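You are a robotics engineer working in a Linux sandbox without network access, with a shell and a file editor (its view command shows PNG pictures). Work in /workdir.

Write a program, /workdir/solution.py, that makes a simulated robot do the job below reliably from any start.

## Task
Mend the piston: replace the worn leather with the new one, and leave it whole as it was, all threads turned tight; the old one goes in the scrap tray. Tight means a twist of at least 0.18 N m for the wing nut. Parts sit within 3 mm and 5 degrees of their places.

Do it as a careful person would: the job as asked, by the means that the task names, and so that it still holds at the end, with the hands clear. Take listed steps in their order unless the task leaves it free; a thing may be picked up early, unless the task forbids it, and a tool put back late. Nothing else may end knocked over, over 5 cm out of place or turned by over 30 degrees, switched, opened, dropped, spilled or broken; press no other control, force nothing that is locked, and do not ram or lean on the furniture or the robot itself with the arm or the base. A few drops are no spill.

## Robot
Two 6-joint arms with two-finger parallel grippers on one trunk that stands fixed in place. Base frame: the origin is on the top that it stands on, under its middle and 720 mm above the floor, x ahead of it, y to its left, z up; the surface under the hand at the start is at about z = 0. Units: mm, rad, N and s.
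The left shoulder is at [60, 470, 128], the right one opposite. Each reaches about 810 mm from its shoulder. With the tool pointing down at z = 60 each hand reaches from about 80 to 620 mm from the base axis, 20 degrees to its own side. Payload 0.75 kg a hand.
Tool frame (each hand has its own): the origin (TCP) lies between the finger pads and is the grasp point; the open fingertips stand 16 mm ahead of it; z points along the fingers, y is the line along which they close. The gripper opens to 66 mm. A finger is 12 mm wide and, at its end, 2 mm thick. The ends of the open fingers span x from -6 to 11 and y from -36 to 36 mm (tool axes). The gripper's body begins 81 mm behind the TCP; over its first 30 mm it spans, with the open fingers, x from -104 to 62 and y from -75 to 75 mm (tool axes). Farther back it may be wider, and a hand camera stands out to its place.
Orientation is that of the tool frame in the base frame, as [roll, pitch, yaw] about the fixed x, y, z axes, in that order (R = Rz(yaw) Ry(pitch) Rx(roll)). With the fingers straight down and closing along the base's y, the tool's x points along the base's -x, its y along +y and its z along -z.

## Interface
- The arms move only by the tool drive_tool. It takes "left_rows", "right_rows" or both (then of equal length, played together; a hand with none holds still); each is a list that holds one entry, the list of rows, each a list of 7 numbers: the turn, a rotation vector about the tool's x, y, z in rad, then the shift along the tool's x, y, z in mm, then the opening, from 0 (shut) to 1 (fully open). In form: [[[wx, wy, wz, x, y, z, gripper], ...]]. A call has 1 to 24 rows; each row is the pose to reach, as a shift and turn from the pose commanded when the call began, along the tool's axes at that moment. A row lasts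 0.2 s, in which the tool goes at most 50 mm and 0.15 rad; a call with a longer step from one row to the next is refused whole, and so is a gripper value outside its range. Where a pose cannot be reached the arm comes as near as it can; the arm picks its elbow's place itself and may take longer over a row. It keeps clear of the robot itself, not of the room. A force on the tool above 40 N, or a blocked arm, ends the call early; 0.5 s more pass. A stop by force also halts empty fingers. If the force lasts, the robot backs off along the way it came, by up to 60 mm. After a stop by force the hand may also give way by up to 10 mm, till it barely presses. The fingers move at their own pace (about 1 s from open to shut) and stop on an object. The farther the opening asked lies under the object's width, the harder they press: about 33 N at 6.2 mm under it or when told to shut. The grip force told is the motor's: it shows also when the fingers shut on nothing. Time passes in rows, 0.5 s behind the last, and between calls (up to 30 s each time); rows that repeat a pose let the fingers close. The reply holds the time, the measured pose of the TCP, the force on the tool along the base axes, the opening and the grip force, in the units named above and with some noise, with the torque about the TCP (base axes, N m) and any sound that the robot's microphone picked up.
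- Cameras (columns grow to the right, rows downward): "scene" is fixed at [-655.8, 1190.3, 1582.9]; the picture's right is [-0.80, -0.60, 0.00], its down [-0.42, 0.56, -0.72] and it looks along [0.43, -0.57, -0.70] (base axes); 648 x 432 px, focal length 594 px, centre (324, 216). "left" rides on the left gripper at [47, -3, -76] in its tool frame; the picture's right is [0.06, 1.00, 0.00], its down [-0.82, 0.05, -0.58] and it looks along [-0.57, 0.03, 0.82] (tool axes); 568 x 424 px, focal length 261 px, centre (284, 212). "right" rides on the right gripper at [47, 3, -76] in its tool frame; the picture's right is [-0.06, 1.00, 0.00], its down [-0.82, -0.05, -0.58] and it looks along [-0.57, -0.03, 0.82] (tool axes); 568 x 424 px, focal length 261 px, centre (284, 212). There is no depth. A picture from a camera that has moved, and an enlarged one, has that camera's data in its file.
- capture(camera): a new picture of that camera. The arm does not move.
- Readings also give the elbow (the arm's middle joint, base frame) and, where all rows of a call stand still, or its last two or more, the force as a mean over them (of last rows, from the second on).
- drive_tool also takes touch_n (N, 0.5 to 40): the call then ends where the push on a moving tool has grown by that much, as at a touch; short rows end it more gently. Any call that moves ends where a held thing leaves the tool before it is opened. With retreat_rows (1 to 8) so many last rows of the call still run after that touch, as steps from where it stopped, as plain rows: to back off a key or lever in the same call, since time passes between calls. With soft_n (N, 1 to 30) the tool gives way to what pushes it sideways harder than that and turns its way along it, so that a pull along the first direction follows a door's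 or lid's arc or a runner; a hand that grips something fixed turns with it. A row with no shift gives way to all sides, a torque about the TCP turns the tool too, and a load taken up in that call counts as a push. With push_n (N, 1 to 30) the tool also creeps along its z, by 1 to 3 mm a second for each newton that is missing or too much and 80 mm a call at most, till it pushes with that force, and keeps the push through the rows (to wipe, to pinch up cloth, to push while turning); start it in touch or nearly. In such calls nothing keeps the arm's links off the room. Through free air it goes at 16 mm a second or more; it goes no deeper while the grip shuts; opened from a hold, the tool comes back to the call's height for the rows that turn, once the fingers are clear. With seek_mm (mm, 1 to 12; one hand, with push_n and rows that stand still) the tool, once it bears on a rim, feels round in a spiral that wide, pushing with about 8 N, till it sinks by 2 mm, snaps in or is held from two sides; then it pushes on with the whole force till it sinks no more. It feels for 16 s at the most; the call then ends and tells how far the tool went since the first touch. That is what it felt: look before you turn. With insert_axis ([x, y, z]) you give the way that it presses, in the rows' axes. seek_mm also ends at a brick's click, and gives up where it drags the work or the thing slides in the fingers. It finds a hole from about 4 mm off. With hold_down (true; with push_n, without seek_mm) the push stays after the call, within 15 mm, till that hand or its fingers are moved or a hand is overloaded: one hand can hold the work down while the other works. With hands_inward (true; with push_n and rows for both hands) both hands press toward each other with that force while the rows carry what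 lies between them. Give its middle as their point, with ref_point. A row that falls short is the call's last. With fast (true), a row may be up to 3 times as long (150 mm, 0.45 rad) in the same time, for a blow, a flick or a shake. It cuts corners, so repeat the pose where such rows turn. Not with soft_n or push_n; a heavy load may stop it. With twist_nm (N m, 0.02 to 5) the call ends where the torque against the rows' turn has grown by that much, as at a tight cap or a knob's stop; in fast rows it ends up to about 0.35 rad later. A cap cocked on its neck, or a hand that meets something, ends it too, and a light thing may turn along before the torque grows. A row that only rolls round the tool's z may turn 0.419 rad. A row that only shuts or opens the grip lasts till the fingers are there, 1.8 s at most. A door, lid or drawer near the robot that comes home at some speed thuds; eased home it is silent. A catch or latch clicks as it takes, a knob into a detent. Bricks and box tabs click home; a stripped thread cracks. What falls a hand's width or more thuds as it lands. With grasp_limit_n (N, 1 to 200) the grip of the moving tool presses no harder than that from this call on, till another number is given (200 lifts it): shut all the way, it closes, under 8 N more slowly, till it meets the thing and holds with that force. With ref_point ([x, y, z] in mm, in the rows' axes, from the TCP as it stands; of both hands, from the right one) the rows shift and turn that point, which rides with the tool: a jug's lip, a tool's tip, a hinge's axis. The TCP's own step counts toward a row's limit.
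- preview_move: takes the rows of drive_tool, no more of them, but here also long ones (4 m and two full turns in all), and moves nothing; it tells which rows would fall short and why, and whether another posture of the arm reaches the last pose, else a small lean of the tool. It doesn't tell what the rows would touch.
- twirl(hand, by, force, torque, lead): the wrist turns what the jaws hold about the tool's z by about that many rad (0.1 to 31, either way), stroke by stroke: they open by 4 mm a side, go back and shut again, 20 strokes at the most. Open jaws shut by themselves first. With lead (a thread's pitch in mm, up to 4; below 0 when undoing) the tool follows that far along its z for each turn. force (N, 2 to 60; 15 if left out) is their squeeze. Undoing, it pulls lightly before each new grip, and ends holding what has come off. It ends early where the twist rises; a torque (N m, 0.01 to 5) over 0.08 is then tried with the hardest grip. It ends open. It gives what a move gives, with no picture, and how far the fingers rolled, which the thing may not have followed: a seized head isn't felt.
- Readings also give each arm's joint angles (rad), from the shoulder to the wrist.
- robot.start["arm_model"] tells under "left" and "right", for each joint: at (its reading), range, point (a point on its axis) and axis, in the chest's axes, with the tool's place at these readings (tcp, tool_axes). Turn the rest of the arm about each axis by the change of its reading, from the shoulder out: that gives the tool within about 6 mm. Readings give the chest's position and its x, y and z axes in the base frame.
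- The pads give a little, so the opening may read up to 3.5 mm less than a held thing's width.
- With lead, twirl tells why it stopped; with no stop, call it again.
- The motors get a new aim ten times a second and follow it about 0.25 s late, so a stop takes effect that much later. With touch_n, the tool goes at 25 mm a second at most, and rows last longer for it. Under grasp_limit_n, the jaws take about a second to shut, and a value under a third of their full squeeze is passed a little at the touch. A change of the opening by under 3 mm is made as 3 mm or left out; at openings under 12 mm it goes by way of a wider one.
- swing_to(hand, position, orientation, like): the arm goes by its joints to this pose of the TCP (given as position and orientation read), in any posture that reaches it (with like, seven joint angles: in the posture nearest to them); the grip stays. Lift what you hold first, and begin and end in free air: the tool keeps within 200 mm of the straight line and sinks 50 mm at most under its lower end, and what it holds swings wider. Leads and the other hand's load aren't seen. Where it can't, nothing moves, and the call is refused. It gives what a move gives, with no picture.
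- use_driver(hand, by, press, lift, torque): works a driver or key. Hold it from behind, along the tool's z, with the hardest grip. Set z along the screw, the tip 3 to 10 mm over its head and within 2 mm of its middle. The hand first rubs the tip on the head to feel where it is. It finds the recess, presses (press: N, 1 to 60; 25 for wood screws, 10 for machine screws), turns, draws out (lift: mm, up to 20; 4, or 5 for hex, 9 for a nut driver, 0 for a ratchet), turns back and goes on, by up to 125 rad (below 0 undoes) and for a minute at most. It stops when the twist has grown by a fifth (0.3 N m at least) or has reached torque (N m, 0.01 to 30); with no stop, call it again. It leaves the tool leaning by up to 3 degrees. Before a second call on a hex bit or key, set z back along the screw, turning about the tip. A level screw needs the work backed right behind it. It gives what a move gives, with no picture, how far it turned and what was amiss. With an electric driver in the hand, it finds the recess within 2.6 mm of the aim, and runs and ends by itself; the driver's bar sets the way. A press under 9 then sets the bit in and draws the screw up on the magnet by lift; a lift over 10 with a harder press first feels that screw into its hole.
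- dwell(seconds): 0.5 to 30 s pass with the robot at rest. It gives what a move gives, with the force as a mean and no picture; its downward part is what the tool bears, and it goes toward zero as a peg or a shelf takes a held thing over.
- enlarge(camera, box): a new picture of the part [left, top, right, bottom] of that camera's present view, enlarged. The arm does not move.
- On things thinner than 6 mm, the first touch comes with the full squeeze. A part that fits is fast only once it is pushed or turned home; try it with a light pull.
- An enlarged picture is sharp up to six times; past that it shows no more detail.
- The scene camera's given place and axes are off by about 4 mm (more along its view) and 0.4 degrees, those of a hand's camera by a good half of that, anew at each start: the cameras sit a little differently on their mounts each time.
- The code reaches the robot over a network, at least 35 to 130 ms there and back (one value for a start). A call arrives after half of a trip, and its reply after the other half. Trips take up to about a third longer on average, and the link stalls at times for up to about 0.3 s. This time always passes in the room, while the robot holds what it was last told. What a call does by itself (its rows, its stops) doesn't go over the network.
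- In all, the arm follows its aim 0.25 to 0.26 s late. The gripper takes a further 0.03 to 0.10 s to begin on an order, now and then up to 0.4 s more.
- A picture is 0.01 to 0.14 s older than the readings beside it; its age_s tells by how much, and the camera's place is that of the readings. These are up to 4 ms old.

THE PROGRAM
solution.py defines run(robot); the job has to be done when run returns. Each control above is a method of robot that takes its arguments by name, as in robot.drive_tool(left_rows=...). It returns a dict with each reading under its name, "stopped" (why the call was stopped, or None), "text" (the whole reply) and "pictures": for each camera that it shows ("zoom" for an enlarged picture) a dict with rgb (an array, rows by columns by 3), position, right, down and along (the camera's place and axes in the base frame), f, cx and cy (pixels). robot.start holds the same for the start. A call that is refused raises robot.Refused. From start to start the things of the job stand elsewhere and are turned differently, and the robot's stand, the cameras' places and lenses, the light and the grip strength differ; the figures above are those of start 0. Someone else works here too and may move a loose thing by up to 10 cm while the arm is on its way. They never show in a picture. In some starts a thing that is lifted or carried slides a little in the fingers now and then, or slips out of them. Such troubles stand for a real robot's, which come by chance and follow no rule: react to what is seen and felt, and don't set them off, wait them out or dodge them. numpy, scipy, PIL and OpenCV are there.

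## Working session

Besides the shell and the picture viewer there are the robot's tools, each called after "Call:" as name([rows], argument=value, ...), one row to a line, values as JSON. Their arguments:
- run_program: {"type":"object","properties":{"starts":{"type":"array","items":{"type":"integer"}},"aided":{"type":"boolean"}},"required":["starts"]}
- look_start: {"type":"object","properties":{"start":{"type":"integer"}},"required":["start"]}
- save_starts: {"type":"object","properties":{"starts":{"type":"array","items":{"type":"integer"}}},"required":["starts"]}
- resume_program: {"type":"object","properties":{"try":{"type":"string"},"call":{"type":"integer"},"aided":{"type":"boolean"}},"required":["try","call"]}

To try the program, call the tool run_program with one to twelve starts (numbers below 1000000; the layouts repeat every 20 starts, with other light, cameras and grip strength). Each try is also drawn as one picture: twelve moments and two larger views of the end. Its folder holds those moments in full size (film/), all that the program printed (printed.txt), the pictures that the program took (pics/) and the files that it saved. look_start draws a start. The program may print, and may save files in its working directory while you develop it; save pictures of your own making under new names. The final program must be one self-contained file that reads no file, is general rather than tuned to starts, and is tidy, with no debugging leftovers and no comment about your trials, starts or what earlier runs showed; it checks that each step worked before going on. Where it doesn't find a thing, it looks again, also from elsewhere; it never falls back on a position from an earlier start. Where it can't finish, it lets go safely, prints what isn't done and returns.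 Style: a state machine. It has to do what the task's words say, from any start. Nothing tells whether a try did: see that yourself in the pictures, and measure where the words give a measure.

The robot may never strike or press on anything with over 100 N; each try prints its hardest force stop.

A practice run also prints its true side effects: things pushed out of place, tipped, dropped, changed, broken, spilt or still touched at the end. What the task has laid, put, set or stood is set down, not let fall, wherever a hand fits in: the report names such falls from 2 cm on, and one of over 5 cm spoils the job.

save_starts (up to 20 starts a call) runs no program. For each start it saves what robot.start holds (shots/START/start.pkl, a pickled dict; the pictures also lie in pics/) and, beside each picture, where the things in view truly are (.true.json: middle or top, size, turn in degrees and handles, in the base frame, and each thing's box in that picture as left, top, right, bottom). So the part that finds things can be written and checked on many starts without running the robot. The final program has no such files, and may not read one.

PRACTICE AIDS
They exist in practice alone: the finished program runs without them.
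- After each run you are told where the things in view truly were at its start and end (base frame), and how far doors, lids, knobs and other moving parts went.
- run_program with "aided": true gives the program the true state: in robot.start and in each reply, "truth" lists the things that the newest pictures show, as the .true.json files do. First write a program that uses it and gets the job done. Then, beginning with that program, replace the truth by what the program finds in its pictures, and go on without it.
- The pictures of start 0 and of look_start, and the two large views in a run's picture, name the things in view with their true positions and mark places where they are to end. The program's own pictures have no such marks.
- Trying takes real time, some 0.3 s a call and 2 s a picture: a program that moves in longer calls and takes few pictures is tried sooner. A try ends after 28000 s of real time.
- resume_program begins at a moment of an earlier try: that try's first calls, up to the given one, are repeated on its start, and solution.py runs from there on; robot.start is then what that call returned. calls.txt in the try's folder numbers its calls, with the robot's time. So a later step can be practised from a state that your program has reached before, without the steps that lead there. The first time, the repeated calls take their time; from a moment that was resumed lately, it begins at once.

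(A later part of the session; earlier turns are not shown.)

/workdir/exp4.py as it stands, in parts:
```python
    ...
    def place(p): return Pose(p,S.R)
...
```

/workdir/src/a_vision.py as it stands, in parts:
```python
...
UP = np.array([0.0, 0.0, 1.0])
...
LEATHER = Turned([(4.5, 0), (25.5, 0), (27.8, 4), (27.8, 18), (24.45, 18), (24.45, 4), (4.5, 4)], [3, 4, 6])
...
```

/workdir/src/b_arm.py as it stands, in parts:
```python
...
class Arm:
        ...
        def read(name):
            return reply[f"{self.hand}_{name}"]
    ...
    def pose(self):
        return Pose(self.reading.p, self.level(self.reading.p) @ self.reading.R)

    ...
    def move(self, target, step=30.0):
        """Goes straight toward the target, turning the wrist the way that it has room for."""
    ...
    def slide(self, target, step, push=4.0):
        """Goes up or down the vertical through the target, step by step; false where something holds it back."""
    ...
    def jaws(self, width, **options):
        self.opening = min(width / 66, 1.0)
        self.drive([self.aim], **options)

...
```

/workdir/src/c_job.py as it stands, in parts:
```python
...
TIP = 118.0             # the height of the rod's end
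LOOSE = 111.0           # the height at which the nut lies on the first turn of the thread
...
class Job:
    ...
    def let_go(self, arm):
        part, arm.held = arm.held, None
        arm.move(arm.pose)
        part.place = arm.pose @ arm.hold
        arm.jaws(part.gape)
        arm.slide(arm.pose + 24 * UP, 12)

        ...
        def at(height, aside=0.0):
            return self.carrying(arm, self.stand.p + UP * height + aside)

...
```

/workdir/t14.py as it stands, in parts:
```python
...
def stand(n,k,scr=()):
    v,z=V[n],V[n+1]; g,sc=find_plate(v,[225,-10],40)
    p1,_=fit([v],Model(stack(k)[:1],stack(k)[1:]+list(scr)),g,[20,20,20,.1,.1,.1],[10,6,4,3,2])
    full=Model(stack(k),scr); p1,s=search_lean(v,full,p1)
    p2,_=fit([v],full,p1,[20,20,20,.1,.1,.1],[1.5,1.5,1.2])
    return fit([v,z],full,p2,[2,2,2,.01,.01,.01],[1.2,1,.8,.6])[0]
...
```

```bash
cd /workdir && cat src/b_arm.py && cat dev.py mk.sh lg.sh bench.py
```

```text
def gap(a, b):
    """The shift and the turn that take pose b to pose a."""
    return np.r_[a.p - b.p, rotvec(a.R @ b.R.T)]


def displaced(pose, by):
    return Pose(pose.p + by[:3], turn(by[3:]) @ pose.R)


def tool_down(yaw, tilt=0.0):
    """Fingers down, the camera toward -x at yaw 0; a tilt swings the fingertips away from the camera's side."""
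    return turn(UP * yaw) @ turn([0, -tilt, 0]) @ np.diag([-1.0, 1.0, -1.0])


class Trouble(Exception):
    """A step has not worked out."""


class Chain:
    """The arm's kinematics."""

    def __init__(self, start, hand):
        model, chest = start["arm_model"][hand], Pose(start["chest position"], np.array(start["chest axes"]).T)
        self.used = np.flatnonzero(np.any(model["axis"], axis=1))
        self.zero = np.array(model["at"])[self.used]
        self.axes = unit(np.array(model["axis"])[self.used] @ chest.R.T)
        self.points = chest.out(model["point"])[self.used]
        self.tcp = chest.out(model["tcp"])

    def jacobian(self, angles):
        link, axes, points = Pose(), [], []
        for axis, point, angle in zip(self.axes, self.points, angles - self.zero):
            axes.append(link.R @ axis)
            points.append(link.out(point))
            R = turn(axis * angle)
            link = link @ Pose(point - R @ point, R)
        return np.c_[np.cross(axes, link.out(self.tcp) - points), axes].T


class Arm:
    """One arm with its hand and camera. Its poses are the readings, levelled by what the camera has seen."""

    def __init__(self, robot, hand):
        self.robot, self.hand, self.chain = robot, hand, Chain(robot.start, hand)
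        self.shoulder, self.side = self.chain.points[1], 1 if hand == "left" else -1
        self.lean, self.opening, self.held, self.hold, self.calibrated = np.zeros(3), 1.0, None, None, False
        self.take(robot.start)
        self.aim = self.reading
        self.mount = self.reading.inv() @ View(robot.start["pictures"][hand]).pose
        self.mount_error = np.zeros(3)

    def take(self, reply):
        def read(name):
            return reply[f"{self.hand}_{name}"]
        self.reading = Pose(read("position"), Rot.from_euler("xyz", read("orientation")).as_matrix())
        self.joints = np.array(read("joint angles"))
        self.force = np.array(reply.get(f"{self.hand}_mean force", read("wrist_force")))
        self.moment, self.width = np.array(read("moment")), read("gripper_width")

    def bearing(self, point):
        return np.arctan2(point[1] - self.shoulder[1], point[0] - self.shoulder[0])

    def level(self, point):
        return turn(turn(UP * self.bearing(point)) @ self.lean)

    def relevel(self, seen_up):
        """Corrects the orientation readings so that what was seen as upright becomes so."""
        fix = between(seen_up, UP)
        self.lean = self.lean + turn(-UP * self.bearing(self.reading.p)) @ rotvec(fix)
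        return Pose(self.reading.p - fix @ self.reading.p, fix)

    @property
    def pose(self):
        return Pose(self.reading.p, self.level(self.reading.p) @ self.reading.R)

    def twist(self, pose):
        """The wrist's roll at this pose: 0 with the camera on the shoulder's side, positive clockwise."""
        return wrap(self.bearing(pose.p) - np.arctan2(-pose.R[0, 1], pose.R[1, 1]))

    def sync(self):
        """Commands the pose that is read, so that the command is known; in free air only."""
        pose = self.reading
        self.take(self.robot.swing_to(hand=self.hand, position=pose.p.tolist(), like=self.joints.tolist(),
                                      orientation=Rot.from_matrix(pose.R).as_euler("xyz").tolist()))
        self.aim = pose

    def drive(self, way, **options):
        """Commands these poses, one a row; false if the call ended early."""
        for first in range(0, len(way), 24):
            batch = way[first:first + 24]
            steps = [self.aim.inv() @ pose for pose in batch]
            rows = [[*rotvec(step.R).tolist(), *step.p.tolist(), self.opening] for step in steps]
            reply = self.robot.drive_tool(**{self.hand + "_rows": [rows]}, **options)
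            self.take(reply)
            whole = not reply["stopped"] and "out of reach" not in reply["text"]
            self.aim = batch[-1] if whole else self.reading
            if self.held and (self.width < 0.6 * self.held.width or "left the tool" in (reply["stopped"] or "")):
                part, self.held = self.held, None
                part.place = Pose(self.pose.p * [1, 1, 0] + 4 * UP)
                raise Trouble(f"the {part.name} slipped from the fingers")
            if not whole:
                return False
        return True

    def lead(self, goal):
        """How far the command has to run ahead of the tool for the joints to overcome their friction."""
        angles = self.joints[self.chain.used]
        J = self.chain.jacobian(angles)
        need, lead = (np.linalg.solve(J, gap(pose, self.reading)) * 1000 for pose in (goal, self.aim))
        reach = across(goal.p - self.shoulder)
        low, high = np.array([-1.5, -0.082 * reach, -12, -1.5, -3, -5]), np.array([1.5, -4, 0, 1.5, 2, -3])
        lead = np.select([need > 0.7, need < -0.7], [np.maximum(lead, high), np.minimum(lead, low)],
                         np.clip(lead, 0.75 * low + 0.25 * high, 0.25 * low + 0.75 * high))
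        return J @ np.clip(lead, low - 7, high + 7) / 1000

    def move(self, target, step=30.0):
        """Goes straight toward the target, turning the wrist the way that it has room for."""
        start, goal = self.reading, Pose(target.p, self.level(target.p).T @ target.R)
        swing = wrap(self.bearing(goal.p) - self.bearing(start.p))
        yaw = swing - self.twist(goal) + self.twist(start)
        tip = rotvec(turn(-UP * yaw) @ goal.R @ start.R.T)
        lead, shift = self.lead(Pose(goal.p, turn(UP * swing) @ turn(tip) @ start.R)), goal.p - start.p
        count = int(max(np.linalg.norm(shift) / step, np.hypot(yaw, np.linalg.norm(tip)) / 0.09)) + 1
        way = [displaced(Pose(start.p + s * shift, turn(UP * s * yaw) @ turn(s * tip) @ start.R), lead)
               for s in np.arange(count + 1) / count]
        return self.drive(way[:-2] + [way[-2] @ screw(0, 0.05), way[-1], way[-1]])

    def settle(self, target, slack=0.6, height_slack=1.0, tries=6):
        for _ in range(tries + 1):
            miss = gap(target, self.pose)
            if across(miss) < slack and abs(miss[2]) < height_slack and np.linalg.norm(miss[3:]) < 0.02:
                return True
            self.move(target, step=12)
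        return False

    def slide(self, target, step, push=4.0):
        """Goes up or down the vertical through the target, step by step; false where something holds it back."""
        sense = np.sign(target.p[2] - self.pose.p[2])
        free, stalls = [3.0], 0
        while (rest := sense * (target.p[2] - self.pose.p[2])) > 1.0:
            before, stride = self.pose.p[2], min(rest, step)
            self.move(target + UP * sense * (stride - rest))
            drag = -sense * self.force[2]
            if sense * (self.pose.p[2] - before) > 0.4 * stride:
                free, stalls = free + [drag], 0
            else:
                stalls += 1
            if stalls > 4 or (stalls and drag > np.median(free) + push) or drag > 25:
                return False
        return True

    def roll(self, angle, step=0.4, hold=0, **options):
        count = int(abs(angle) / step) + 1
        way = [self.aim @ screw(0, angle * (i + 1) / count) for i in range(count)]
        return self.drive(way + way[-1:] * hold, **options)

    def jaws(self, width, **options):
        self.opening = min(width / 66, 1.0)
        self.drive([self.aim], **options)

    def calibrate(self):
        """Measures how the camera sits on its mount by the open fingers in its picture."""
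        view = View(self.robot.capture(camera=self.hand)["pictures"][self.hand])
        self.mount_error, share = find_fingers(view, view.pose @ self.mount.inv())
        return share > 0.85

    def frame(self, picture):
        view = View(picture)
        read = view.pose @ self.mount.inv()
        view.tool = Pose(read.p, self.level(read.p) @ read.R)
        view.pose = view.tool @ (self.mount + -self.mount_error)
        view.cover_fingers(view.tool, self.width)
        return view

    def look(self):
        return self.frame(self.robot.capture(camera=self.hand)["pictures"][self.hand])

    def zoom(self, view, point, radius):
        half = np.array([4 / 3, 1]) * np.clip(radius * view.f / view.pose.into(point)[2], 36, 200)
        middle = np.clip(view.project(point), half, view.size - half)
        box = [int(x) for x in np.r_[middle - half, middle + half]]
        return self.frame(self.robot.enlarge(camera=self.hand, box=box)["pictures"]["zoom"])


import pickle, sys, time
np.set_printoptions(precision=2,suppress=True,linewidth=250)
LOG=[]; TRUTH={}
import builtins
OUT=open('dev.txt','w')
def print(*a): builtins.print(*a,file=OUT,flush=True)
def who():
    f=sys._getframe(2); names=[]
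    while f and len(names)<4:
        if f.f_code.co_name not in ('drive','<lambda>','logdrive','move'): names.append(f.f_code.co_name)
        if f.f_code.co_name=='run': break
        f=f.f_back
    return '<'.join(names[:3])
class Spy:
    def __init__(s,r): s.r=r; s.start=r.start; s.n=0; s.Refused=r.Refused; LOG.append(('start',r.start))
    def __getattr__(s,k):
        def call(**kw):
            r=getattr(s.r,k)(**kw); s.n+=1; s.last=r
            for t in r.get('truth',[]): TRUTH[t['name']]=t
            return r
        return call
def tr(*names):
    return ' '.join('%s %s y%s t%s'%(t['name'][:4],t['centre'],t['yaw'],t['tilt']) for t in TRUTH.values() if 'centre' in t and any(n in t['name'] for n in names))
def note(*a,part=None):
    t=TRUTH.get({'follower':'brass follower'}.get(part.name,part.name)) if part else None
    print(*['%.2f'%x if isinstance(x,(float,np.floating)) else x for x in a],'| true %s y%s t%s'%(t['centre'],t['yaw'],t['tilt']) if t else '')
_drive,_frame=Arm.drive,Arm.frame
def drive(s,way,**o):
    try: return _drive(s,way,**o)
    finally: logdrive(s)
def logdrive(s):
    r=s.robot.last; h=s.hand
    LOG.append(('move',dict(r,pictures={},cmd=(s.aim.p,s.aim.R),hand=h,n=s.robot.n)))
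    lag=np.linalg.solve(s.chain.jacobian(s.joints[s.chain.used]),gap(s.aim,s.reading))*1000
    print('  #%d'%s.robot.n,who(),h[0],'t',r['clock'],'p',s.pose.p,'lead',lag.round().astype(int),'F',s.force.round(1),'Mz',s.moment[2],'q7 %.2f'%r[h+'_joint angles'][6],'w',s.width,r[h+'_finger_force'],*[l for l in r['text'].split('\n') if not l.startswith(('left_','right_','chest','clock','right joints allow','left joints allow'))])
def frame(s,pic):
    v=_frame(s,pic)
    small=dict(pic,rgb=cv2.imencode('.jpg',pic['rgb'],[1,97,cv2.IMWRITE_JPEG_SAMPLING_FACTOR,cv2.IMWRITE_JPEG_SAMPLING_FACTOR_444])[1])
    LOG.append(('pic',dict(pic=small,n=s.robot.n,who=who(),cam=(v.pose.p,v.pose.R),tool=(v.tool.p,v.tool.R),width=s.width,hand=s.hand,truth=dict(TRUTH))))
    return v
Arm.drive,Arm.frame=drive,frame
_run=run
def run(robot):
    t=time.time(),time.process_time()
    try: _run(Spy(robot))
    except Exception:
        import traceback; print(traceback.format_exc()); raise
    finally:
        pickle.dump(LOG,open('log.pkl','wb'))
        print('real %.0f cpu %.0f'%(time.time()-t[0],time.process_time()-t[1]))
cd /workdir; cat src/*.py dev.py > solution.py; python -c "import solution" && python -m pyflakes solution.py 2>/dev/null; rm -f dev.txt
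# lg.sh run pattern after
grep -m1 -A${3:-30} "$2" /workdir/runs/$1/dev.txt | cut -c1-${4:-150}
import pickle,numpy as np,cv2,glob,types,os
np.set_printoptions(precision=2,suppress=True,linewidth=220)
def module(*files):
    M=types.ModuleType('M'); exec(compile(''.join(open(f).read() for f in files or sorted(glob.glob('src/*.py'))),'src','exec'),M.__dict__); return M
M=module()
class Views(dict):
    def __getitem__(s,n):
        r=dict.__getitem__(s,n); p=dict(r['pic'])
        if p['rgb'].ndim<3: p['rgb']=cv2.imdecode(p['rgb'],1)
        v=M.View(p); v.tool=M.Pose(*r['tool']); v.pose=M.Pose(*r['cam']) if 'cam' in r else v.pose+v.tool.R@-r['off']; v.cover_fingers(v.tool,r['width'])
        v.raw=p['rgb']; v.info=r; return v
def load(run):
    L=pickle.load(open(f'runs/{run}/log.pkl','rb')); V=Views({r['n']:r for t,r in L if t=='pic'}); V.start=L[0][1]; return V
def runs(pat): return sorted((os.path.basename(p) for p in glob.glob('runs/'+pat)),key=lambda s:(s[:3],int(s.split('start')[1])))
def true(v,name):
    t=v.info['truth'][name]; return M.Pose(np.array(t['centre'][:2]+[t['foot_top_z'][0]]),M.turn(M.UP*np.radians(t['yaw'])))
def show(v,items=(),S=1.0,gain=.7,mask=False,text=''):
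    im=cv2.resize(np.clip(255*(v.raw/255.)**gain,0,255).astype(np.uint8),None,fx=S,fy=S,interpolation=cv2.INTER_CUBIC)
    if mask: im[cv2.resize(v.free,im.shape[1::-1])<.5,2]=120
    for model,pose in items:
        P=model.edges(pose.into(v.pose.p))[0]
        for u in v.project(pose.out(P))*S-.5: cv2.circle(im,tuple(np.round(np.clip(u,-9e3,9e3)*16).astype(int)),12,(0,255,255),-1,cv2.LINE_AA,4)
    cv2.putText(im,'%s %s'%(v.info['n'],text),(4,14),0,.45,(255,255,255),1)
    return im
def sheet(ims,cols,f='tmp/a.png'):
    ims=list(ims); h,w=ims[0].shape[:2]; ims=[cv2.resize(i,(w,h)) for i in ims]
    ims+=[ims[0]*0]*(-len(ims)%cols)
    cv2.imwrite(f,np.vstack([np.hstack(ims[i:i+cols]) for i in range(0,len(ims),cols)])[...,::-1])
```

```bash
cd /workdir && cat src/c_job.py
```

```text
@dataclass(eq=False)
class Part:
    name: str
    body: Turned
    seat: float     # the height of its underside on the rod
    grip: float     # the height of the TCP over its underside
    width: float    # what the fingers read when they hold it
    gape: float     # the opening with which they come and go
    squeeze: float
    place: Pose = None


class State(Enum):
    SURVEY = "find the piston, the spares and the scrap tray"
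    UNSCREW = "unscrew the wing nut"
    PARK_NUT = "take the wing nut off"
    PARK_FOLLOWER = "take the follower off"
    SCRAP_LEATHER = "put the worn leather in the scrap tray"
    FIT_LEATHER = "fit the new leather"
    FIT_FOLLOWER = "fit the follower"
    FIT_NUT = "set the wing nut on the rod"
    SCREW_DOWN = "screw the wing nut down"
    TIGHTEN = "tighten the wing nut"
    INSPECT = "check the result"


TIP = 118.0             # the height of the rod's end
LOOSE = 111.0           # the height at which the nut lies on the first turn of the thread
ROLL_END = 2.85         # the wrist's range, either way
FORK_PLAY = 0.92        # how far the fork turns before it bears on the wings
TIGHT = 0.36            # N m as read, with a margin for the wrist's friction over the 0.18 asked for
BOX_FOUND, PART_FOUND = 0.95, 0.72
TRIES = 6


class Job:
    def __init__(self, robot):
        self.arms = [Arm(robot, "left"), Arm(robot, "right")]
        self.nut = Part("wing nut", NUT, 104, 19.5, 18, 36, 200)
        self.follower = Part("follower", FOLLOWER, 74, 30, 20, 35, 200)
        self.worn = Part("worn leather", LEATHER, 70, 22, 53, 66, 6)
        self.new = Part("new leather", LEATHER, 70, 22, 53, 66, 6)
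        self.stack = [self.worn, self.follower, self.nut]
        self.stand = self.board = self.tray = self.fitter = self.helper = None

    # Getting about

    def over(self, arm, point, height, yaw=None):
        """The tool pose with the fingertips' middle that high over the point. The helper's hand leans outward."""
        lean = arm is not self.fitter
        if yaw is None:
            yaw = arm.bearing(point) if lean else 0.0
        return Pose(point + UP * height, tool_down(yaw, 0.3 * lean)) @ Pose([-2.5, 0, 0])

    def travel(self, arm, target):
        """Goes to the target over everything on the table, and no higher than that takes."""
        def raised(pose):
            floor = np.interp(across(pose.p - self.stand.p), [75, 150], [140, 50]) + (arm.held.grip if arm.held else 20)
            return pose + UP * max(0.0, floor - pose.p[2])

        start = arm.pose
        low = min(start.p[2], target.p[2])
        shares = np.linspace(0, 1, int(across(target.p - start.p) / 70) + 2)[1:-1]
        way = [Pose((start.p + s * (target.p - start.p)) * [1, 1, 0] + UP * low, target.R) for s in shares]
        if across(target.p - start.p) > 8 or abs(arm.twist(target) - arm.twist(start)) > 0.3:
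            for pose in map(raised, [start, *way, target]):
                if np.linalg.norm(pose.p - arm.pose.p) > 6 and np.linalg.norm(pose.p - target.p) > 1:
                    if not arm.move(pose):
                        raise Trouble("the way is barred")
        arm.move(target)

    def rest(self, arm):
        home = Pose([170, arm.side * 300, 260], tool_down(0))
        if np.linalg.norm(home.p - arm.pose.p) > 20:
            arm.move(arm.pose + UP * max(0.0, 200 - arm.pose.p[2]))
            arm.move(home)

    def use(self, arm):
        for other in self.arms:
            if other is not arm:
                self.rest(other)
        return arm

    # Looking

    def models(self, parts, base=0.0):
        return [(HUB if part is self.nut else part.body, screw(part.seat - base)) for part in parts]

    def see_stand(self, arm):
        """Measures the stand from where the hand is, and levels the arm by the rod."""
        view = arm.look()
        pose, score = find_box(view, PLATE, self.stand.p, 110)
        if score < BOX_FOUND:
            return False
        plate, rod = [(PLATE, Pose())], [(ROD, Pose())]
        below = self.models(part for part in self.stack if part is not self.nut)
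        nut = self.models([self.nut] * (self.nut in self.stack))
        wide, whole = [20, 20, 20, 0.1, 0.1, 0.1], Model(plate + rod + below, nut)
        pose, _ = fit([view], Model(plate, rod + below + nut), pose, wide, [10, 6, 4, 3, 2])
        pose, _ = fit([view], whole, search_lean(view, whole, pose), wide, [1.5, 1.5, 1.2])
        close = arm.zoom(view, pose.out(90 * UP), 38)
        pose, share = fit([view, close], whole, pose, [2, 2, 2, 0.01, 0.01, 0.01], [1.2, 1, 0.8])
        if not nut:
            pose, _ = fit([view, close], Model(plate + rod, below), pose, [1, 1, 1, 0.01, 0.01, 0.01], [1.2, 0.8, 0.6])
        note('stand', score, share, pose.out(TIP * UP), pose.axis[:2] * 57.3)
        if share < 0.55 or pose.axis[2] < np.cos(0.15):
            return False
        self.stand = arm.relevel(pose.axis) @ pose
        return True

    def visit_stand(self, arm, yaw=None):
        """Brings the open hand straight over the rod and measures the stand from there."""
        if arm.opening < 1:
            arm.jaws(66)
        height = 150 if across(arm.pose.p - self.stand.p) < 8 else 175
        for attempt in range(6):
            aimed = self.stand.p
            self.travel(arm, self.over(arm, aimed, height, yaw))
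            if not self.see_stand(arm):
                height = 200 + 30 * attempt
            elif height == 150 and across(self.stand.p - aimed) < 5:
                return
            else:
                height = 150
        raise Trouble("the piston is not in sight")

    def see(self, arm, part, guesses, half, rise, play=4.0, lean=0.03, screens=()):
        """The part's pose near one of the guesses, or None. Play and lean say how freely it may lie."""
        view, model = arm.look(), Model([(part.body, Pose())], screens)
        pose, score = search(view, model, guesses, half, rise)[0]
        pose, _ = fit([view], model, pose, [play, play, 5, lean, lean, 0.2], [2, 1.5, 1.2])
        close = arm.zoom(view, pose.out(12 * UP), 34)
        pose, share = fit([close], model, pose, [play, play, 3, lean, lean, 0.1], [1.2, 1, 0.8, 0.6])
        note('see', part.name, score, share, pose.p, pose.axis[:2] * 57.3, 'tool', view.tool.into(pose.p), part=part)
        return pose if share > PART_FOUND else None

    def upright(self, part, point):
        turns = np.arange(0, np.pi, 0.13) if part is self.nut else [0.0]
        return [Pose(point) @ screw(0, angle) for angle in turns]

    def on_rod(self, arm, part):
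        """The part's pose on the rod, or None if it is not there."""
        seat = (part.seat + LOOSE) / 2 if part is self.nut else part.seat
        screens = [(ROD, screw(-seat))] + self.models((p for p in self.stack if p.seat != part.seat), seat)
        pose = self.see(arm, part, self.upright(part, self.stand.out(seat * UP)), 1, 5, 0.3, 0.03, screens)
        if pose and across(pose.p - self.stand.p) < 3 and abs(pose.p[2] - self.stand.p[2] - seat) < 7:
            part.place = pose
            return pose

    def in_hand(self, arm):
        """Measures how the held part sits in the fingers."""
        part = arm.held
        for leans in ([0], [-0.36, -0.24, -0.12, 0.12, 0.24, 0.36]):
            guesses = [arm.pose @ Pose(R=turn([0, lean, 0])) @ arm.hold for lean in leans]
            if pose := self.see(arm, part, guesses, 7, 8, lean=0.1):
                arm.hold = arm.pose.inv() @ pose
                return
        raise Trouble(f"the {part.name} is not seen in the fingers")

    def scan(self, arm, part, centre):
        """Looks from high up for the part within a hand's length of the centre; its pose or None."""
        self.travel(arm, Pose(centre * [1, 1, 0] + [-25, 0, 290], tool_down(0)))
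        view, ground = arm.look(), centre * [1, 1, 0] + UP * (self.stand.p[2] + 4)
        model = Model([(HUB if part is self.nut else part.body, Pose())])
        for pose, _ in search(arm.zoom(view, ground, 140), model, [Pose(ground)], 130, 0, 6):
            if across(pose.p - self.stand.p) < 30:
                continue
            close, whole = arm.zoom(view, pose.p + 10 * UP, 50), Model([(part.body, Pose())])
            pose, score = search(close, whole, self.upright(part, pose.p), 4, 0)[0]
            pose, share = fit([close], whole, pose, [4, 4, 1, 0.02, 0.02, 0.1], [2, 1.5, 1.2, 1])
            note('scan', part.name, _, score, share, pose.p, part=part)
            if share > PART_FOUND:
                return pose

    def locate(self, arm, part):
        """Finds a loose part where it was last seen or round there, and leaves the hand over it."""
        def from_above(pose):
            self.travel(arm, self.over(arm, pose.p, 85))
            return self.see(arm, part, self.upright(part, pose.p), 14, 5)

        last = part.place.p
        pose = from_above(part.place)
        for centre in (last, self.board.p, last + [110, 0, 0], last - [90, 0, 0], self.stand.p, self.tray.p):
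            if not pose and (pose := self.scan(arm, part, centre)):
                pose = from_above(pose)
        if not pose:
            raise Trouble(f"the {part.name} is not found")
        part.place = pose

    def free_spot(self, arm):
        """Looks the board over for the place on it that lies farthest from its edges and from all else."""
        for _ in range(3):
            aimed = self.board.p
            self.travel(arm, Pose(aimed * [1, 1, 0] + [-45, 0, 300], tool_down(0)))
            view = arm.look()
            board, score = find_box(view, BOARD, aimed, 110)
            if score > BOX_FOUND:
                self.board = board
            if score > BOX_FOUND and across(board.p - aimed) < 40:
                break
        x, y = np.meshgrid(np.arange(-80, 81, 2.0), np.arange(-110, 111, 2.0))
        points = self.board.out(np.stack([x, y, 0 * x + BOARD.top + self.stand.p[2]], -1))
        bare = view.read(materials(view)["pale"] + 1 - view.free, view.project(points)) > 0.5
        bare = np.pad(cv2.medianBlur(bare.astype(np.uint8), 5), 1)
        room = 2 * cv2.distanceTransform(bare, cv2.DIST_L2, 5)[1:-1, 1:-1]
        merit = np.minimum(room, 36) - np.maximum(np.abs(y) - 62, 0) - 0.02 * np.abs(points[..., 0] - 200)
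        for part in (self.new, self.nut, self.follower):
            if part.place and part not in self.stack:
                merit -= 0.4 * np.maximum(80 - across(points - part.place.p), 0)
        merit -= 0.4 * np.maximum(150 - across(points - self.stand.p), 0)
        note('spot', score, self.board.p, np.degrees(self.board.yaw), merit.max(), points.reshape(-1, 3)[merit.argmax()])
        return points.reshape(-1, 3)[merit.argmax()]

    # Handling

    def wing_yaw(self, arm, twist):
        """The tool's yaw that puts the wings between the fingers, with the wrist's roll nearest to this twist."""
        wanted = arm.bearing(self.nut.place.p) - twist
        return wanted + wrap(self.nut.place.yaw - wanted, np.pi)

    def close_on(self, arm, part, yaw=None):
        """Comes down on the part from just above it and grips it."""
        target = self.over(arm, part.place.p, part.grip, yaw)
        if not arm.slide(target, 9) and arm.pose.p[2] > target.p[2] + 2.5:
            raise Trouble(f"the fingers met something over the {part.name}")
        arm.settle(target, 0.9, 1.2, 4)
        arm.jaws(0, grasp_limit_n=part.squeeze)
        for _ in range(3):
            if arm.width > part.width + 2.5:
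                arm.drive([arm.aim] * 3)
        if abs(arm.width - part.width) > 5:
            raise Trouble(f"the fingers missed the {part.name}")
        arm.held, arm.hold = part, arm.pose.inv() @ part.place

    def let_go(self, arm):
        part, arm.held = arm.held, None
        arm.move(arm.pose)
        part.place = arm.pose @ arm.hold
        arm.jaws(part.gape)
        arm.slide(arm.pose + 24 * UP, 12)

    def take_off(self, arm, part, yaw=None):
        """Grips the top part on the rod and draws it off; false if it holds fast."""
        part.place = Pose(self.stand.p * [1, 1, 0] + UP * part.place.p[2], part.place.R)
        arm.jaws(part.gape)
        self.close_on(arm, part, yaw)
        if not arm.slide(arm.pose + UP * (self.stand.p[2] + TIP + 10 - part.place.p[2]), 5, 6):
            self.let_go(arm)
            return False
        self.stack.remove(part)
        self.in_hand(arm)
        return True

    def fetch(self, arm, part):
        """Finds a loose part and picks it up."""
        self.locate(arm, part)
        yaw = self.wing_yaw(arm, -0.9 * arm.side) if part is self.nut else None
        arm.jaws(part.gape)
        self.travel(arm, self.over(arm, part.place.p, part.grip + 32, yaw))
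        pose = self.see(arm, part, [part.place], 7, 3)
        if not pose:
            raise Trouble(f"the {part.name} has moved")
        part.place = pose
        self.close_on(arm, part, yaw)
        arm.slide(arm.pose + 16 * UP, 8)

    def carrying(self, arm, point):
        """The tool pose that holds the part upright with its underside at the point."""
        R = self.over(arm, point, 0).R
        R = between(R @ arm.hold.axis, UP) @ R
        return Pose(point - R @ arm.hold.p, R)

    def set_down(self, arm, point):
        self.travel(arm, self.carrying(arm, point + 16 * UP))
        arm.slide(self.carrying(arm, point - 14 * UP), 3)
        self.let_go(arm)

    def put_on(self, arm, part):
        """Lowers the held part over the rod onto its seat and lets go of it there."""
        def at(height, aside=0.0):
            return self.carrying(arm, self.stand.p + UP * height + aside)

        def height():
            return (arm.pose @ arm.hold).p[2] - self.stand.p[2]

        self.travel(arm, at(TIP + 16))
        asides = [np.zeros(3)] * 2 + [turn(UP * 2.4 * i) @ [1.0 + 0.2 * i, 0, 0] for i in range(10)]
        for aside in asides:
            self.in_hand(arm)
            arm.settle(at(TIP + 7, aside), 0.7, 3, 3)
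            arm.slide(at(TIP - 6, aside), 2.5)
            note('threading', height(), (arm.pose @ arm.hold).p - self.stand.p, part=part)
            if height() < TIP - 3.5:
                break
            arm.slide(at(TIP + 9, aside), 6)
        else:
            raise Trouble(f"the {part.name} does not go over the rod")
        arm.slide(at(part.seat - 4, aside), 4, 6)
        note('seated', height(), (arm.pose @ arm.hold).p - self.stand.p, part=part)
        self.let_go(arm)

    def roll_axis(self, arm):
        """Where the TCP has to be for the wrist to roll about the rod: the mean of two views half a turn apart."""
        self.visit_stand(arm)
        first, half_turn = self.stand.p + TIP * UP, -np.pi * np.sign(arm.twist(arm.pose))
        lean = arm.lean
        arm.roll(half_turn)
        seen = self.see_stand(arm)
        arm.lean = (arm.lean + lean) / 2
        return (first + self.stand.p + TIP * UP) / 2 if seen else first

    def stroke(self, arm, tip, wings, sense, **options):
        """Sets the fingers like a fork over the wings and turns them to the end of the wrist's range."""
        end = sense * ROLL_END
        twist = end - sense * (1.6 + (sense * (end - wings) - 1.6) % np.pi)
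        arm.roll(twist - arm.twist(arm.pose))
        arm.settle(Pose(tip + 7 * UP, tool_down(arm.bearing(tip) - twist)), 1.2, 2, 4)
        arm.jaws(27, grasp_limit_n=200)
        if arm.width > 30:
            raise Trouble("the fork met the wings' ends")
        whole = arm.roll(end - arm.twist(arm.pose), **options)
        wings = arm.twist(arm.pose) - sense * FORK_PLAY
        arm.jaws(66)
        return wings, whole

    def see_nut(self, arm):
        """The nut's height on the rod, and the wrist's roll that lies along its wings."""
        self.visit_stand(arm)
        pose = self.on_rod(arm, self.nut)
        if not pose:
            raise Trouble("the wing nut is not seen on the rod")
        return pose.p[2] - self.stand.p[2], arm.bearing(pose.p) - pose.yaw

    # The states; each returns the next

    def survey(self):
        best = {box: (None, 0.0) for box in (PLATE, BOARD, TRAY)}
        for arm in self.arms:
            arm.sync()
        for x, y in ((150, 130), (240, 130), (150, 280), (90, 180)):
            for arm in self.arms:
                arm.move(Pose([x, arm.side * y, 320], tool_down(0)))
                arm.calibrated = arm.calibrated or arm.calibrate()
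                view = arm.look()
                for box in best:
                    found = find_box(view, box, [x + 50, arm.side * y], 200)
                    best[box] = max(best[box], found, key=lambda item: item[1])
            note('survey', *[(p.p, s) for p, s in best.values()])
            if min(score for _, score in best.values()) > BOX_FOUND and all(arm.calibrated for arm in self.arms):
                break
        else:
            raise Trouble("not everything is in sight")
        self.stand, self.board, self.tray = (pose for pose, _ in best.values())
        self.fitter, self.helper = (min(self.arms, key=lambda arm: across(arm.shoulder - pose.p))
                                    for pose in (self.board, self.tray))
        arm = self.use(self.fitter)
        self.visit_stand(arm)
        self.new.place = self.scan(arm, self.new, self.board.p)
        if not self.new.place:
            self.new.place = self.board + BOARD.top * UP
            self.locate(arm, self.new)
        return State.UNSCREW

    def unscrew(self):
        arm = self.use(self.fitter)
        height, wings = self.see_nut(arm)
        tip = self.roll_axis(arm)
        for _ in range(int(np.clip((LOOSE - height) / 0.6, 2, 11) + 1.5)):
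            wings, _ = self.stroke(arm, tip, wings, -1)
        return State.PARK_NUT

    def park(self, part):
        """Takes a part off the rod and stands it on the board; false if it holds fast."""
        arm = self.use(self.fitter)
        spot = self.free_spot(arm)
        self.visit_stand(arm)
        if self.on_rod(arm, part):
            if part not in self.stack:
                self.stack.append(part)
            yaw = self.wing_yaw(arm, -1.2 * arm.side) if part is self.nut else None
            self.travel(arm, self.over(arm, self.stand.p, 150, yaw))
            if not self.take_off(arm, part, yaw):
                return False
            self.set_down(arm, spot)
        elif part in self.stack:
            self.stack.remove(part)
        self.locate(arm, part)
        return True

    def park_nut(self):
        return State.PARK_FOLLOWER if self.park(self.nut) else State.UNSCREW

    def park_follower(self):
        return State.SCRAP_LEATHER if self.park(self.follower) else State.PARK_FOLLOWER

    def see_tray(self, arm):
        for height in (170, 230, 290):
            self.travel(arm, self.over(arm, self.tray.p, height) @ screw(-20))
            pose, score = find_box(arm.look(), TRAY, self.tray.p, 110)
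            note('tray', score, pose.p)
            if score > BOX_FOUND:
                self.tray = pose + UP * self.stand.p[2]
                return
        raise Trouble("the scrap tray is not in sight")

    def in_tray(self, arm):
        floor = self.tray.p + 4 * UP
        self.travel(arm, self.over(arm, floor, 130))
        pose = self.see(arm, self.worn, [Pose(floor)], 40, 3)
        return pose and np.abs(self.tray.into(pose.p)[:2]).max() < 45

    def scrap_leather(self):
        arm = self.use(self.helper)
        self.visit_stand(arm)
        if self.on_rod(arm, self.worn):
            self.stack = [self.worn]
            if not self.take_off(arm, self.worn):
                return State.SCRAP_LEATHER
        else:
            self.stack = []
            self.see_tray(arm)
            if self.in_tray(arm):
                return State.FIT_LEATHER
            self.fetch(arm, self.worn)
        self.see_tray(arm)
        self.set_down(arm, self.tray.p + 4 * UP)
        return State.FIT_LEATHER if self.in_tray(arm) else State.SCRAP_LEATHER

    def fit_part(self, part):
        """True once the part is seen on the rod; till then each call fetches it and puts it there."""
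        arm = self.use(self.fitter)
        self.visit_stand(arm)
        loose = part.place
        if not self.on_rod(arm, part):
            part.place = loose
            self.stack = [p for p in self.stack if p is not part]
            self.fetch(arm, part)
            self.put_on(arm, part)
            self.stack.append(part)
            return False
        if part not in self.stack:
            self.stack.append(part)
        return True

    def fit_leather(self):
        return State.FIT_FOLLOWER if self.fit_part(self.new) else State.FIT_LEATHER

    def fit_follower(self):
        return State.FIT_NUT if self.fit_part(self.follower) else State.FIT_FOLLOWER

    def fit_nut(self):
        return State.SCREW_DOWN if self.fit_part(self.nut) else State.FIT_NUT

    def screw_down(self):
        arm = self.use(self.fitter)
        height, wings = self.see_nut(arm)
        tip = self.roll_axis(arm)
        for _ in range(15):
            wings, whole = self.stroke(arm, tip, wings, 1, step=0.25, twist_nm=0.12)
            note('stroke', whole, part=self.nut)
            if not whole:
                return State.TIGHTEN
        return State.SCREW_DOWN

    def tighten(self):
        arm = self.use(self.fitter)
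        height, _ = self.see_nut(arm)
        if height > self.nut.seat + 2.5:
            return State.SCREW_DOWN
        yaw = self.wing_yaw(arm, -0.4)
        self.visit_stand(arm, yaw)
        self.nut.place = Pose(self.stand.p + UP * self.nut.seat, self.nut.place.R)
        arm.jaws(self.nut.gape)
        self.close_on(arm, self.nut, yaw)
        arm.held = None
        arm.move(arm.pose)
        twist = 0.0
        while twist < TIGHT and arm.twist(arm.pose) < ROLL_END:
            arm.roll(0.1 if twist < 0.2 else 0.05, hold=2)
            twist = arm.moment[2]
            note('tighten', twist, part=self.nut)
        arm.roll(-0.04)
        arm.jaws(66)
        return State.INSPECT if twist >= TIGHT else State.SCREW_DOWN

    def inspect(self):
        arm = self.use(self.fitter)
        height, _ = self.see_nut(arm)
        return None if abs(height - self.nut.seat) < 2.5 else State.SCREW_DOWN

    def recover(self):
        """Empties both hands: what one still holds is stood on the board."""
        for arm in self.arms:
            if arm.held:
                self.set_down(arm, self.board.p + UP * (self.stand.p[2] + BOARD.top))
            if arm.opening < 1:
                arm.jaws(max(arm.width + 14, 36))
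                arm.slide(arm.pose + 30 * UP, 10)
                arm.jaws(66)

    def work(self):
        state, visits = State.SURVEY, Counter()
        while state and visits[state] < TRIES:
            visits[state] += 1
            note('STATE', state.name)
            try:
                state = getattr(self, state.name.lower())()
            except Trouble as trouble:
                print(f"Trying to {state.value}: {trouble}.")
                self.recover()
        for arm in self.arms:
            self.rest(arm)
        if state:
            print("Not done:", "; ".join(s.value for s in list(State)[list(State).index(state):]))
        else:
            print("The piston is mended.")


def run(robot):
    Job(robot).work()
```

```bash
cd /workdir && ls runs | tail -5 && sh lg.sh 016_start2 "STATE SCRAP_LEATHER" 45 190
```

```text
014_start6
015_start16
015_start6
016_start2
016_start4
STATE SCRAP_LEATHER 
  #282 rest<use<scrap_leather r t 373.0 p [ 212.5 -248.   199.6] lead [  0 -27 -13   1   4  -4] F [ 0.  -0.2 -3.4] Mz -0.02 q7 1.00 w 35.1 0.1
  #283 rest<use<scrap_leather r t 374.8 p [ 168.9 -301.8  257. ] lead [  6 -16 -20  -2   8   0] F [ 0.5  0.5 -3.4] Mz 0.03 q7 1.03 w 35.1 0.1
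  #284 travel<visit_stand<scrap_leather l t 378.6 p [185.4 237.6 178.1] lead [-2  4 -1  2 -2 -4] F [0.1 0.3 2.4] Mz 0.0 q7 -0.18 w 65.9 0.1
  #285 travel<visit_stand<scrap_leather l t 380.2 p [201.5 174.9 175.8] lead [  1   4 -20   6  -1  -4] F [-0.9  4.1 -2.3] Mz -0.01 q7 -0.11 w 65.9 0.1
  #286 travel<visit_stand<scrap_leather l t 381.7 p [217.2 107.  177.2] lead [  5   1 -20  -3   5   9] F [-2.3  4.6 -2.1] Mz -0.03 q7 -0.07 w 65.9 0.0
  #287 travel<visit_stand<scrap_leather l t 383.3 p [231.4  43.1 176.7] lead [  4  -3 -17  -2   4   5] F [-1.8  6.1 -2.3] Mz -0.02 q7 -0.03 w 65.9 0.0
  #288 travel<visit_stand<scrap_leather l t 384.9 p [245.7 -21.4 176.7] lead [  1  -3 -19   3   6   3] F [-3.2  8.3 -2.5] Mz 0.02 q7 0.00 w 65.9 0.0
stand 1.37 0.91 [244.34 -27.13 121.07] [-0.19  2.27] 
  #291 travel<visit_stand<scrap_leather l t 386.8 p [244.4 -26.1 153.9] lead [ -1 -46   7   1 -12   3] F [ 2.7 -7.7  1.8] Mz -0.02 q7 -0.02 w 65.9 0.1
stand 1.22 0.91 [244.27 -24.94 120.77] [-0.13  0.31] 
see worn leather 0.86 0.93 [244.13 -24.65  72.23] [-0.34  0.08] tool [24.23  0.13 78.04] | true [247.0, -23.0, 79.0] y-99.0 t0
  #296 jaws<take_off<scrap_leather l t 388.5 p [244.4 -25.8 154. ] lead [ -1 -45   5   1 -12   3] F [ 2.3 -7.2  1.2] Mz -0.01 q7 -0.02 w 65.9 0.2
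  #297 slide<close_on<take_off l t 389.7 p [244.8 -27.  143.9] lead [ 0 -4  2 -2 -7  8] F [ 1.  -1.4  2.7] Mz -0.02 q7 -0.02 w 65.9 0.0
  #298 slide<close_on<take_off l t 390.8 p [244.9 -26.9 133.3] lead [ 0 -3 -5  0  3  2] F [ 0.8 -2.5  2.1] Mz -0.02 q7 -0.02 w 65.9 0.0
  #299 slide<close_on<take_off l t 392.0 p [244.6 -26.6 124.3] lead [ 1 -3  0 -4 -5  6] F [ 1.  -0.4  2.1] Mz 0.01 q7 -0.02 w 65.9 0.0
  #300 slide<close_on<take_off l t 393.1 p [245.3 -26.9 114.2] lead [ 1 -5  1 -4 -6 12] F [ 0.9 -2.   1.7] Mz 0.01 q7 -0.02 w 65.9 0.0
  #301 slide<close_on<take_off l t 394.3 p [245.5 -26.9 105.3] lead [ 1 -4  2 -3 -7 10] F [ 0.  -1.1  2.4] Mz -0.01 q7 -0.03 w 65.9 0.0
  #302 slide<close_on<take_off l t 395.4 p [245.  -27.2  94.9] lead [ 1 -6  0  1 -4  3] F [ 0.9 -2.6  1.2] Mz 0.01 q7 -0.02 w 65.9 0.1
  #303 jaws<close_on<take_off l t 397.0 p [244.3 -26.6  94.1] lead [ 0 -6 -3  2 -3  2] F [-0.1 -0.   2.2] Mz -0.03 q7 -0.02 w 54.0 3.6
  #304 slide<take_off<scrap_leather l t 398.1 p [244.2 -26.2  96.4] lead [  1 -49 -12  -4   0  12] F [-1.2  0.9 -6.4] Mz 0.02 q7 -0.03 w 54.0 3.2
  #305 slide<take_off<scrap_leather l t 399.3 p [244.3 -26.   96.8] lead [  0 -55 -16   2   5  -2] F [ 0.4 -1.  -7.5] Mz -0.01 q7 -0.02 w 54.0 3.9
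  #306 slide<take_off<scrap_leather l t 400.5 p [244.6 -26.1  98.6] lead [ -1 -57 -14   3   1  -4] F [ 0.1  0.1 -5.2] Mz -0.02 q7 -0.02 w 54.0 3.6
  #307 slide<take_off<scrap_leather l t 401.6 p [244.3 -26.2 100.1] lead [  1 -59 -10  -2  -5   7] F [-0.4  0.  -5.8] Mz -0.01 q7 -0.03 w 54.0 3.8
  #308 slide<take_off<scrap_leather l t 402.8 p [244.4 -26.2 100.9] lead [  2 -58   0  -2  -6   3] F [ 1.7 -4.1 -4.7] Mz -0.02 q7 -0.02 w 54.0 3.8
  #309 slide<take_off<scrap_leather l t 403.9 p [244.3 -26.  101.5] lead [  1 -58 -13   0   2   4] F [ 1.4 -2.6 -5.5] Mz -0.01 q7 -0.02 w 54.0 3.9
  #310 let_go<take_off<scrap_leather l t 405.1 p [244.2 -26.  101.9] lead [  1 -33  -8   0   0   4] F [ 2.1 -2.1 -2.4] Mz -0.03 q7 -0.03 w 54.0 4.0
  #311 jaws<let_go<take_off l t 406.0 p [243.9 -26.  102.2] lead [  1 -32  -8  -2  -1   3] F [ 0.3 -0.4 -1.8] Mz 0.0 q7 -0.03 w 65.9 0.1
  #312 slide<let_go<take_off l t 407.2 p [244.1 -25.8 111.9] lead [  0 -48 -11   2  -2   1] F [ 0.2  1.2 -3.5] Mz -0.02 q7 -0.04 w 65.9 0.0
  #313 slide<let_go<take_off l t 408.3 p [244.1 -26.8 123.5] lead [ -2 -49 -11   3   1   4] F [ 0.7  0.3 -3.2] Mz -0.05 q7 -0.04 w 65.9 0.1
  #314 slide<let_go<take_off l t 409.5 p [243.5 -25.6 127.6] lead [ -2 -47  -8   3  -4   0] F [ 0.1 -0.4 -2.9] Mz -0.01 q7 -0.04 w 65.9 0.1
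STATE SCRAP_LEATHER 
  #315 travel<visit_stand<scrap_leather l t 410.6 p [245.4 -27.9 153.3] lead [ -1 -47 -11  -2  -2   5] F [-0.8  0.2 -3.2] Mz 0.01 q7 -0.02 w 65.9 0.1
stand 1.03 0.45 [230.96 -28.15 118.59] [-5.96  0.9 ] 
  #318 travel<visit_stand<scrap_leather l t 412.7 p [246.3 -29.5 203.1] lead [  2 -46 -15  -1   5   2] F [ 0.6  0.5 -3.1] Mz -0.06 q7 -0.00 w 65.9 0.1
stand 1.40 0.72 [244.16 -23.6  121.17] [ 0.08 -0.43] 
  #321 travel<visit_stand<scrap_leather l t 414.8 p [244.3 -24.7 157.1] lead [  1 -42   4  -1  -6   4] F [ 2.8 -6.7  0.5] Mz 0.0 q7 -0.02 w 65.9 0.0
stand 1.05 0.76 [246.29 -29.51 124.97] [ 1.36 -3.09] 
  #324 travel<visit_stand<scrap_leather l t 416.6 p [247.2 -32.1 157.8] lead [ -3   1 -27   4  10   0] F [-3.3  7.2 -2.5] Mz 0.01 q7 -0.01 w 65.9 0.1
  #325 travel<visit_stand<scrap_leather l t 417.8 p [247.3 -33.  155.6] lead [ -3  -7 -13   3  -2   1] F [-3.6  7.7 -2.5] Mz -0.04 q7 -0.01 w 65.9 0.0
stand 1.16 0.75 [245.31 -26.96 120.78] [-1.24  3.12] 
  #328 travel<visit_stand<scrap_leather l t 419.7 p [245.6 -27.5 154.3] lead [  0 -45   4   1  -6   1] F [ 3.  -8.5  1.9] Mz -0.02 q7 -0.01 w 65.9 0.0
stand 1.04 0.63 [243.23 -21.61 121.23] [-0.64  3.39] 
  #331 travel<visit_stand<scrap_leather l t 421.5 p [244.  -21.7 154.9] lead [ -1 -45   3   2  -7   3] F [ 2.8 -7.2  2.2] Mz -0.02 q7 -0.03 w 65.9 0.1
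stand 0.97 0.66 [246.75 -27.34 123.59] [ 2.13 -6.  ] 
Trying to put the worn leather in the scrap tray: the piston is not in sight.
```

```bash
cd /workdir && cp -r src old/src_016 && python - <<'E'
import re
p='src/b_arm.py'; s=open(p).read()
s=s.replace('''    def roll(self, angle''','''    def strain(self, target, limit):
        """Like slide, but against a tight fit: the command runs farther ahead till the force reaches the limit."""
        sense, ahead = np.sign(target.p[2] - self.pose.p[2]), 5.0
        while (rest := sense * (target.p[2] - self.pose.p[2])) > 1.0:
            before = self.pose.p[2]
            self.move(target + UP * sense * (ahead - rest))
            gained = sense * (self.pose.p[2] - before)
            if ahead > 45 or (gained < 1.5 and -sense * self.force[2] > limit):
                return False
            ahead = max(5.0, ahead + 4 - gained)
        return True

    def roll(self, angle''')
open(p,'w').write(s)
p='src/c_job.py'; s=open(p).read()
s=s.replace('''        if not arm.slide(arm.pose + UP * (self.stand.p[2] + TIP + 10 - part.place.p[2]), 5, 6):
            self.let_go(arm)
            return False
''','''        clear = arm.pose + UP * (self.stand.p[2] + TIP + 10 - part.place.p[2])
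        if part.body is LEATHER:
            arm.jaws(0, grasp_limit_n=FIRM)
            off = arm.strain(clear, 22)
            arm.jaws(0, grasp_limit_n=part.squeeze)
        else:
            off = arm.slide(clear, 5, 6)
        if not off:
            self.let_go(arm)
            return False
''')
s=s.replace('''        arm.slide(at(part.seat - 4, aside), 4, 6)
''','''        if not arm.slide(at(part.seat - 4, aside), 4, 6) and part.body is LEATHER:
            arm.jaws(0, grasp_limit_n=FIRM)
            arm.strain(at(part.seat - 4, aside), 12)
''')
s=s.replace("TRIES = 6\n","FIRM = 18               # N: the squeeze that moves a leather along the rod\nTRIES = 6\n")
s=s.replace("int(np.clip((LOOSE - height) / 0.6, 2, 11) + 1.5)","int(np.clip((LOOSE - height) / 0.5, 2, 12) + 2)")
open(p,'w').write(s)
E
sh mk.sh
```

```text
(no output)
```

Call:
run_program(starts=[2,4], aided=true)

```text
start 2: the program ran to its end; ended at 940 s after 745 calls; force stops 0; side effects: none; picture: runs/017_start2/film.png
truly, at the start (base frame, mm): clamped piston rod middle [247.0, -23.0, 59.0], turned -99.0 degrees; new leather middle [294.0, -185.0, 17.0], turned -105.0 degrees; brass follower middle [247.0, -23.0, 89.0], turned -99.0 degrees; wing nut middle [247.0, -23.0, 115.0], turned -99.0 degrees; worn leather middle [247.0, -23.0, 79.0], turned -99.0 degrees; plunger scrap top [198.0, 179.0, 4.0], turned -92.0 degrees; spares board middle [253.0, -215.0, 15.0], turned -86.0 degrees; piston leaflet middle [490.0, -58.0, 133.0], turned -91.0 degrees; scrap tray middle [198.0, 179.0, 14.0], turned -92.0 degrees
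truly, at the end (base frame, mm): clamped piston rod middle [247.0, -23.0, 59.0], turned -99.0 degrees; new leather middle [246.0, -22.0, 79.0], turned -109.0 degrees; brass follower middle [247.0, -22.0, 89.0], turned -101.0 degrees; wing nut middle [247.0, -23.0, 115.0], turned 159.0 degrees; worn leather middle [200.0, 180.0, 13.0], turned -95.0 degrees; plunger scrap top [198.0, 179.0, 4.0], turned -92.0 degrees; scrap tray middle [198.0, 179.0, 14.0], turned -92.0 degrees; spares board middle [253.0, -215.0, 15.0], turned -86.0 degrees; piston leaflet middle [490.0, -58.0, 133.0], turned -91.0 degrees

start 4: the program ran to its end; ended at 641 s after 639 calls; force stops 0; side effects: none; picture: runs/017_start4/film.png
truly, at the start (base frame, mm): clamped piston rod middle [190.0, -49.0, 59.0], turned -89.0 degrees; new leather middle [268.0, -197.0, 17.0], turned 78.0 degrees; brass follower middle [190.0, -49.0, 89.0], turned -89.0 degrees; wing nut middle [190.0, -49.0, 115.0], turned -89.0 degrees; worn leather middle [190.0, -49.0, 79.0], turned -89.0 degrees; plunger scrap top [284.0, 132.0, 4.0], turned -68.0 degrees; spares board middle [288.0, -223.0, 15.0], turned -89.0 degrees; scrap tray middle [284.0, 132.0, 14.0], turned -68.0 degrees; piston leaflet middle [512.0, -32.0, 133.0], turned -90.0 degrees
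truly, at the end (base frame, mm): clamped piston rod middle [190.0, -49.0, 59.0], turned -89.0 degrees; new leather middle [185.0, -48.0, 122.0], turned 79.0 degrees; brass follower middle [313.0, -266.0, 23.0], turned -89.0 degrees; wing nut middle [231.0, -269.0, 19.0], turned 180.0 degrees; worn leather middle [281.0, 138.0, 13.0], turned -71.0 degrees; plunger scrap top [284.0, 132.0, 4.0], turned -68.0 degrees; spares board middle [288.0, -223.0, 15.0], turned -89.0 degrees; scrap tray middle [284.0, 132.0, 14.0], turned -68.0 degrees
```

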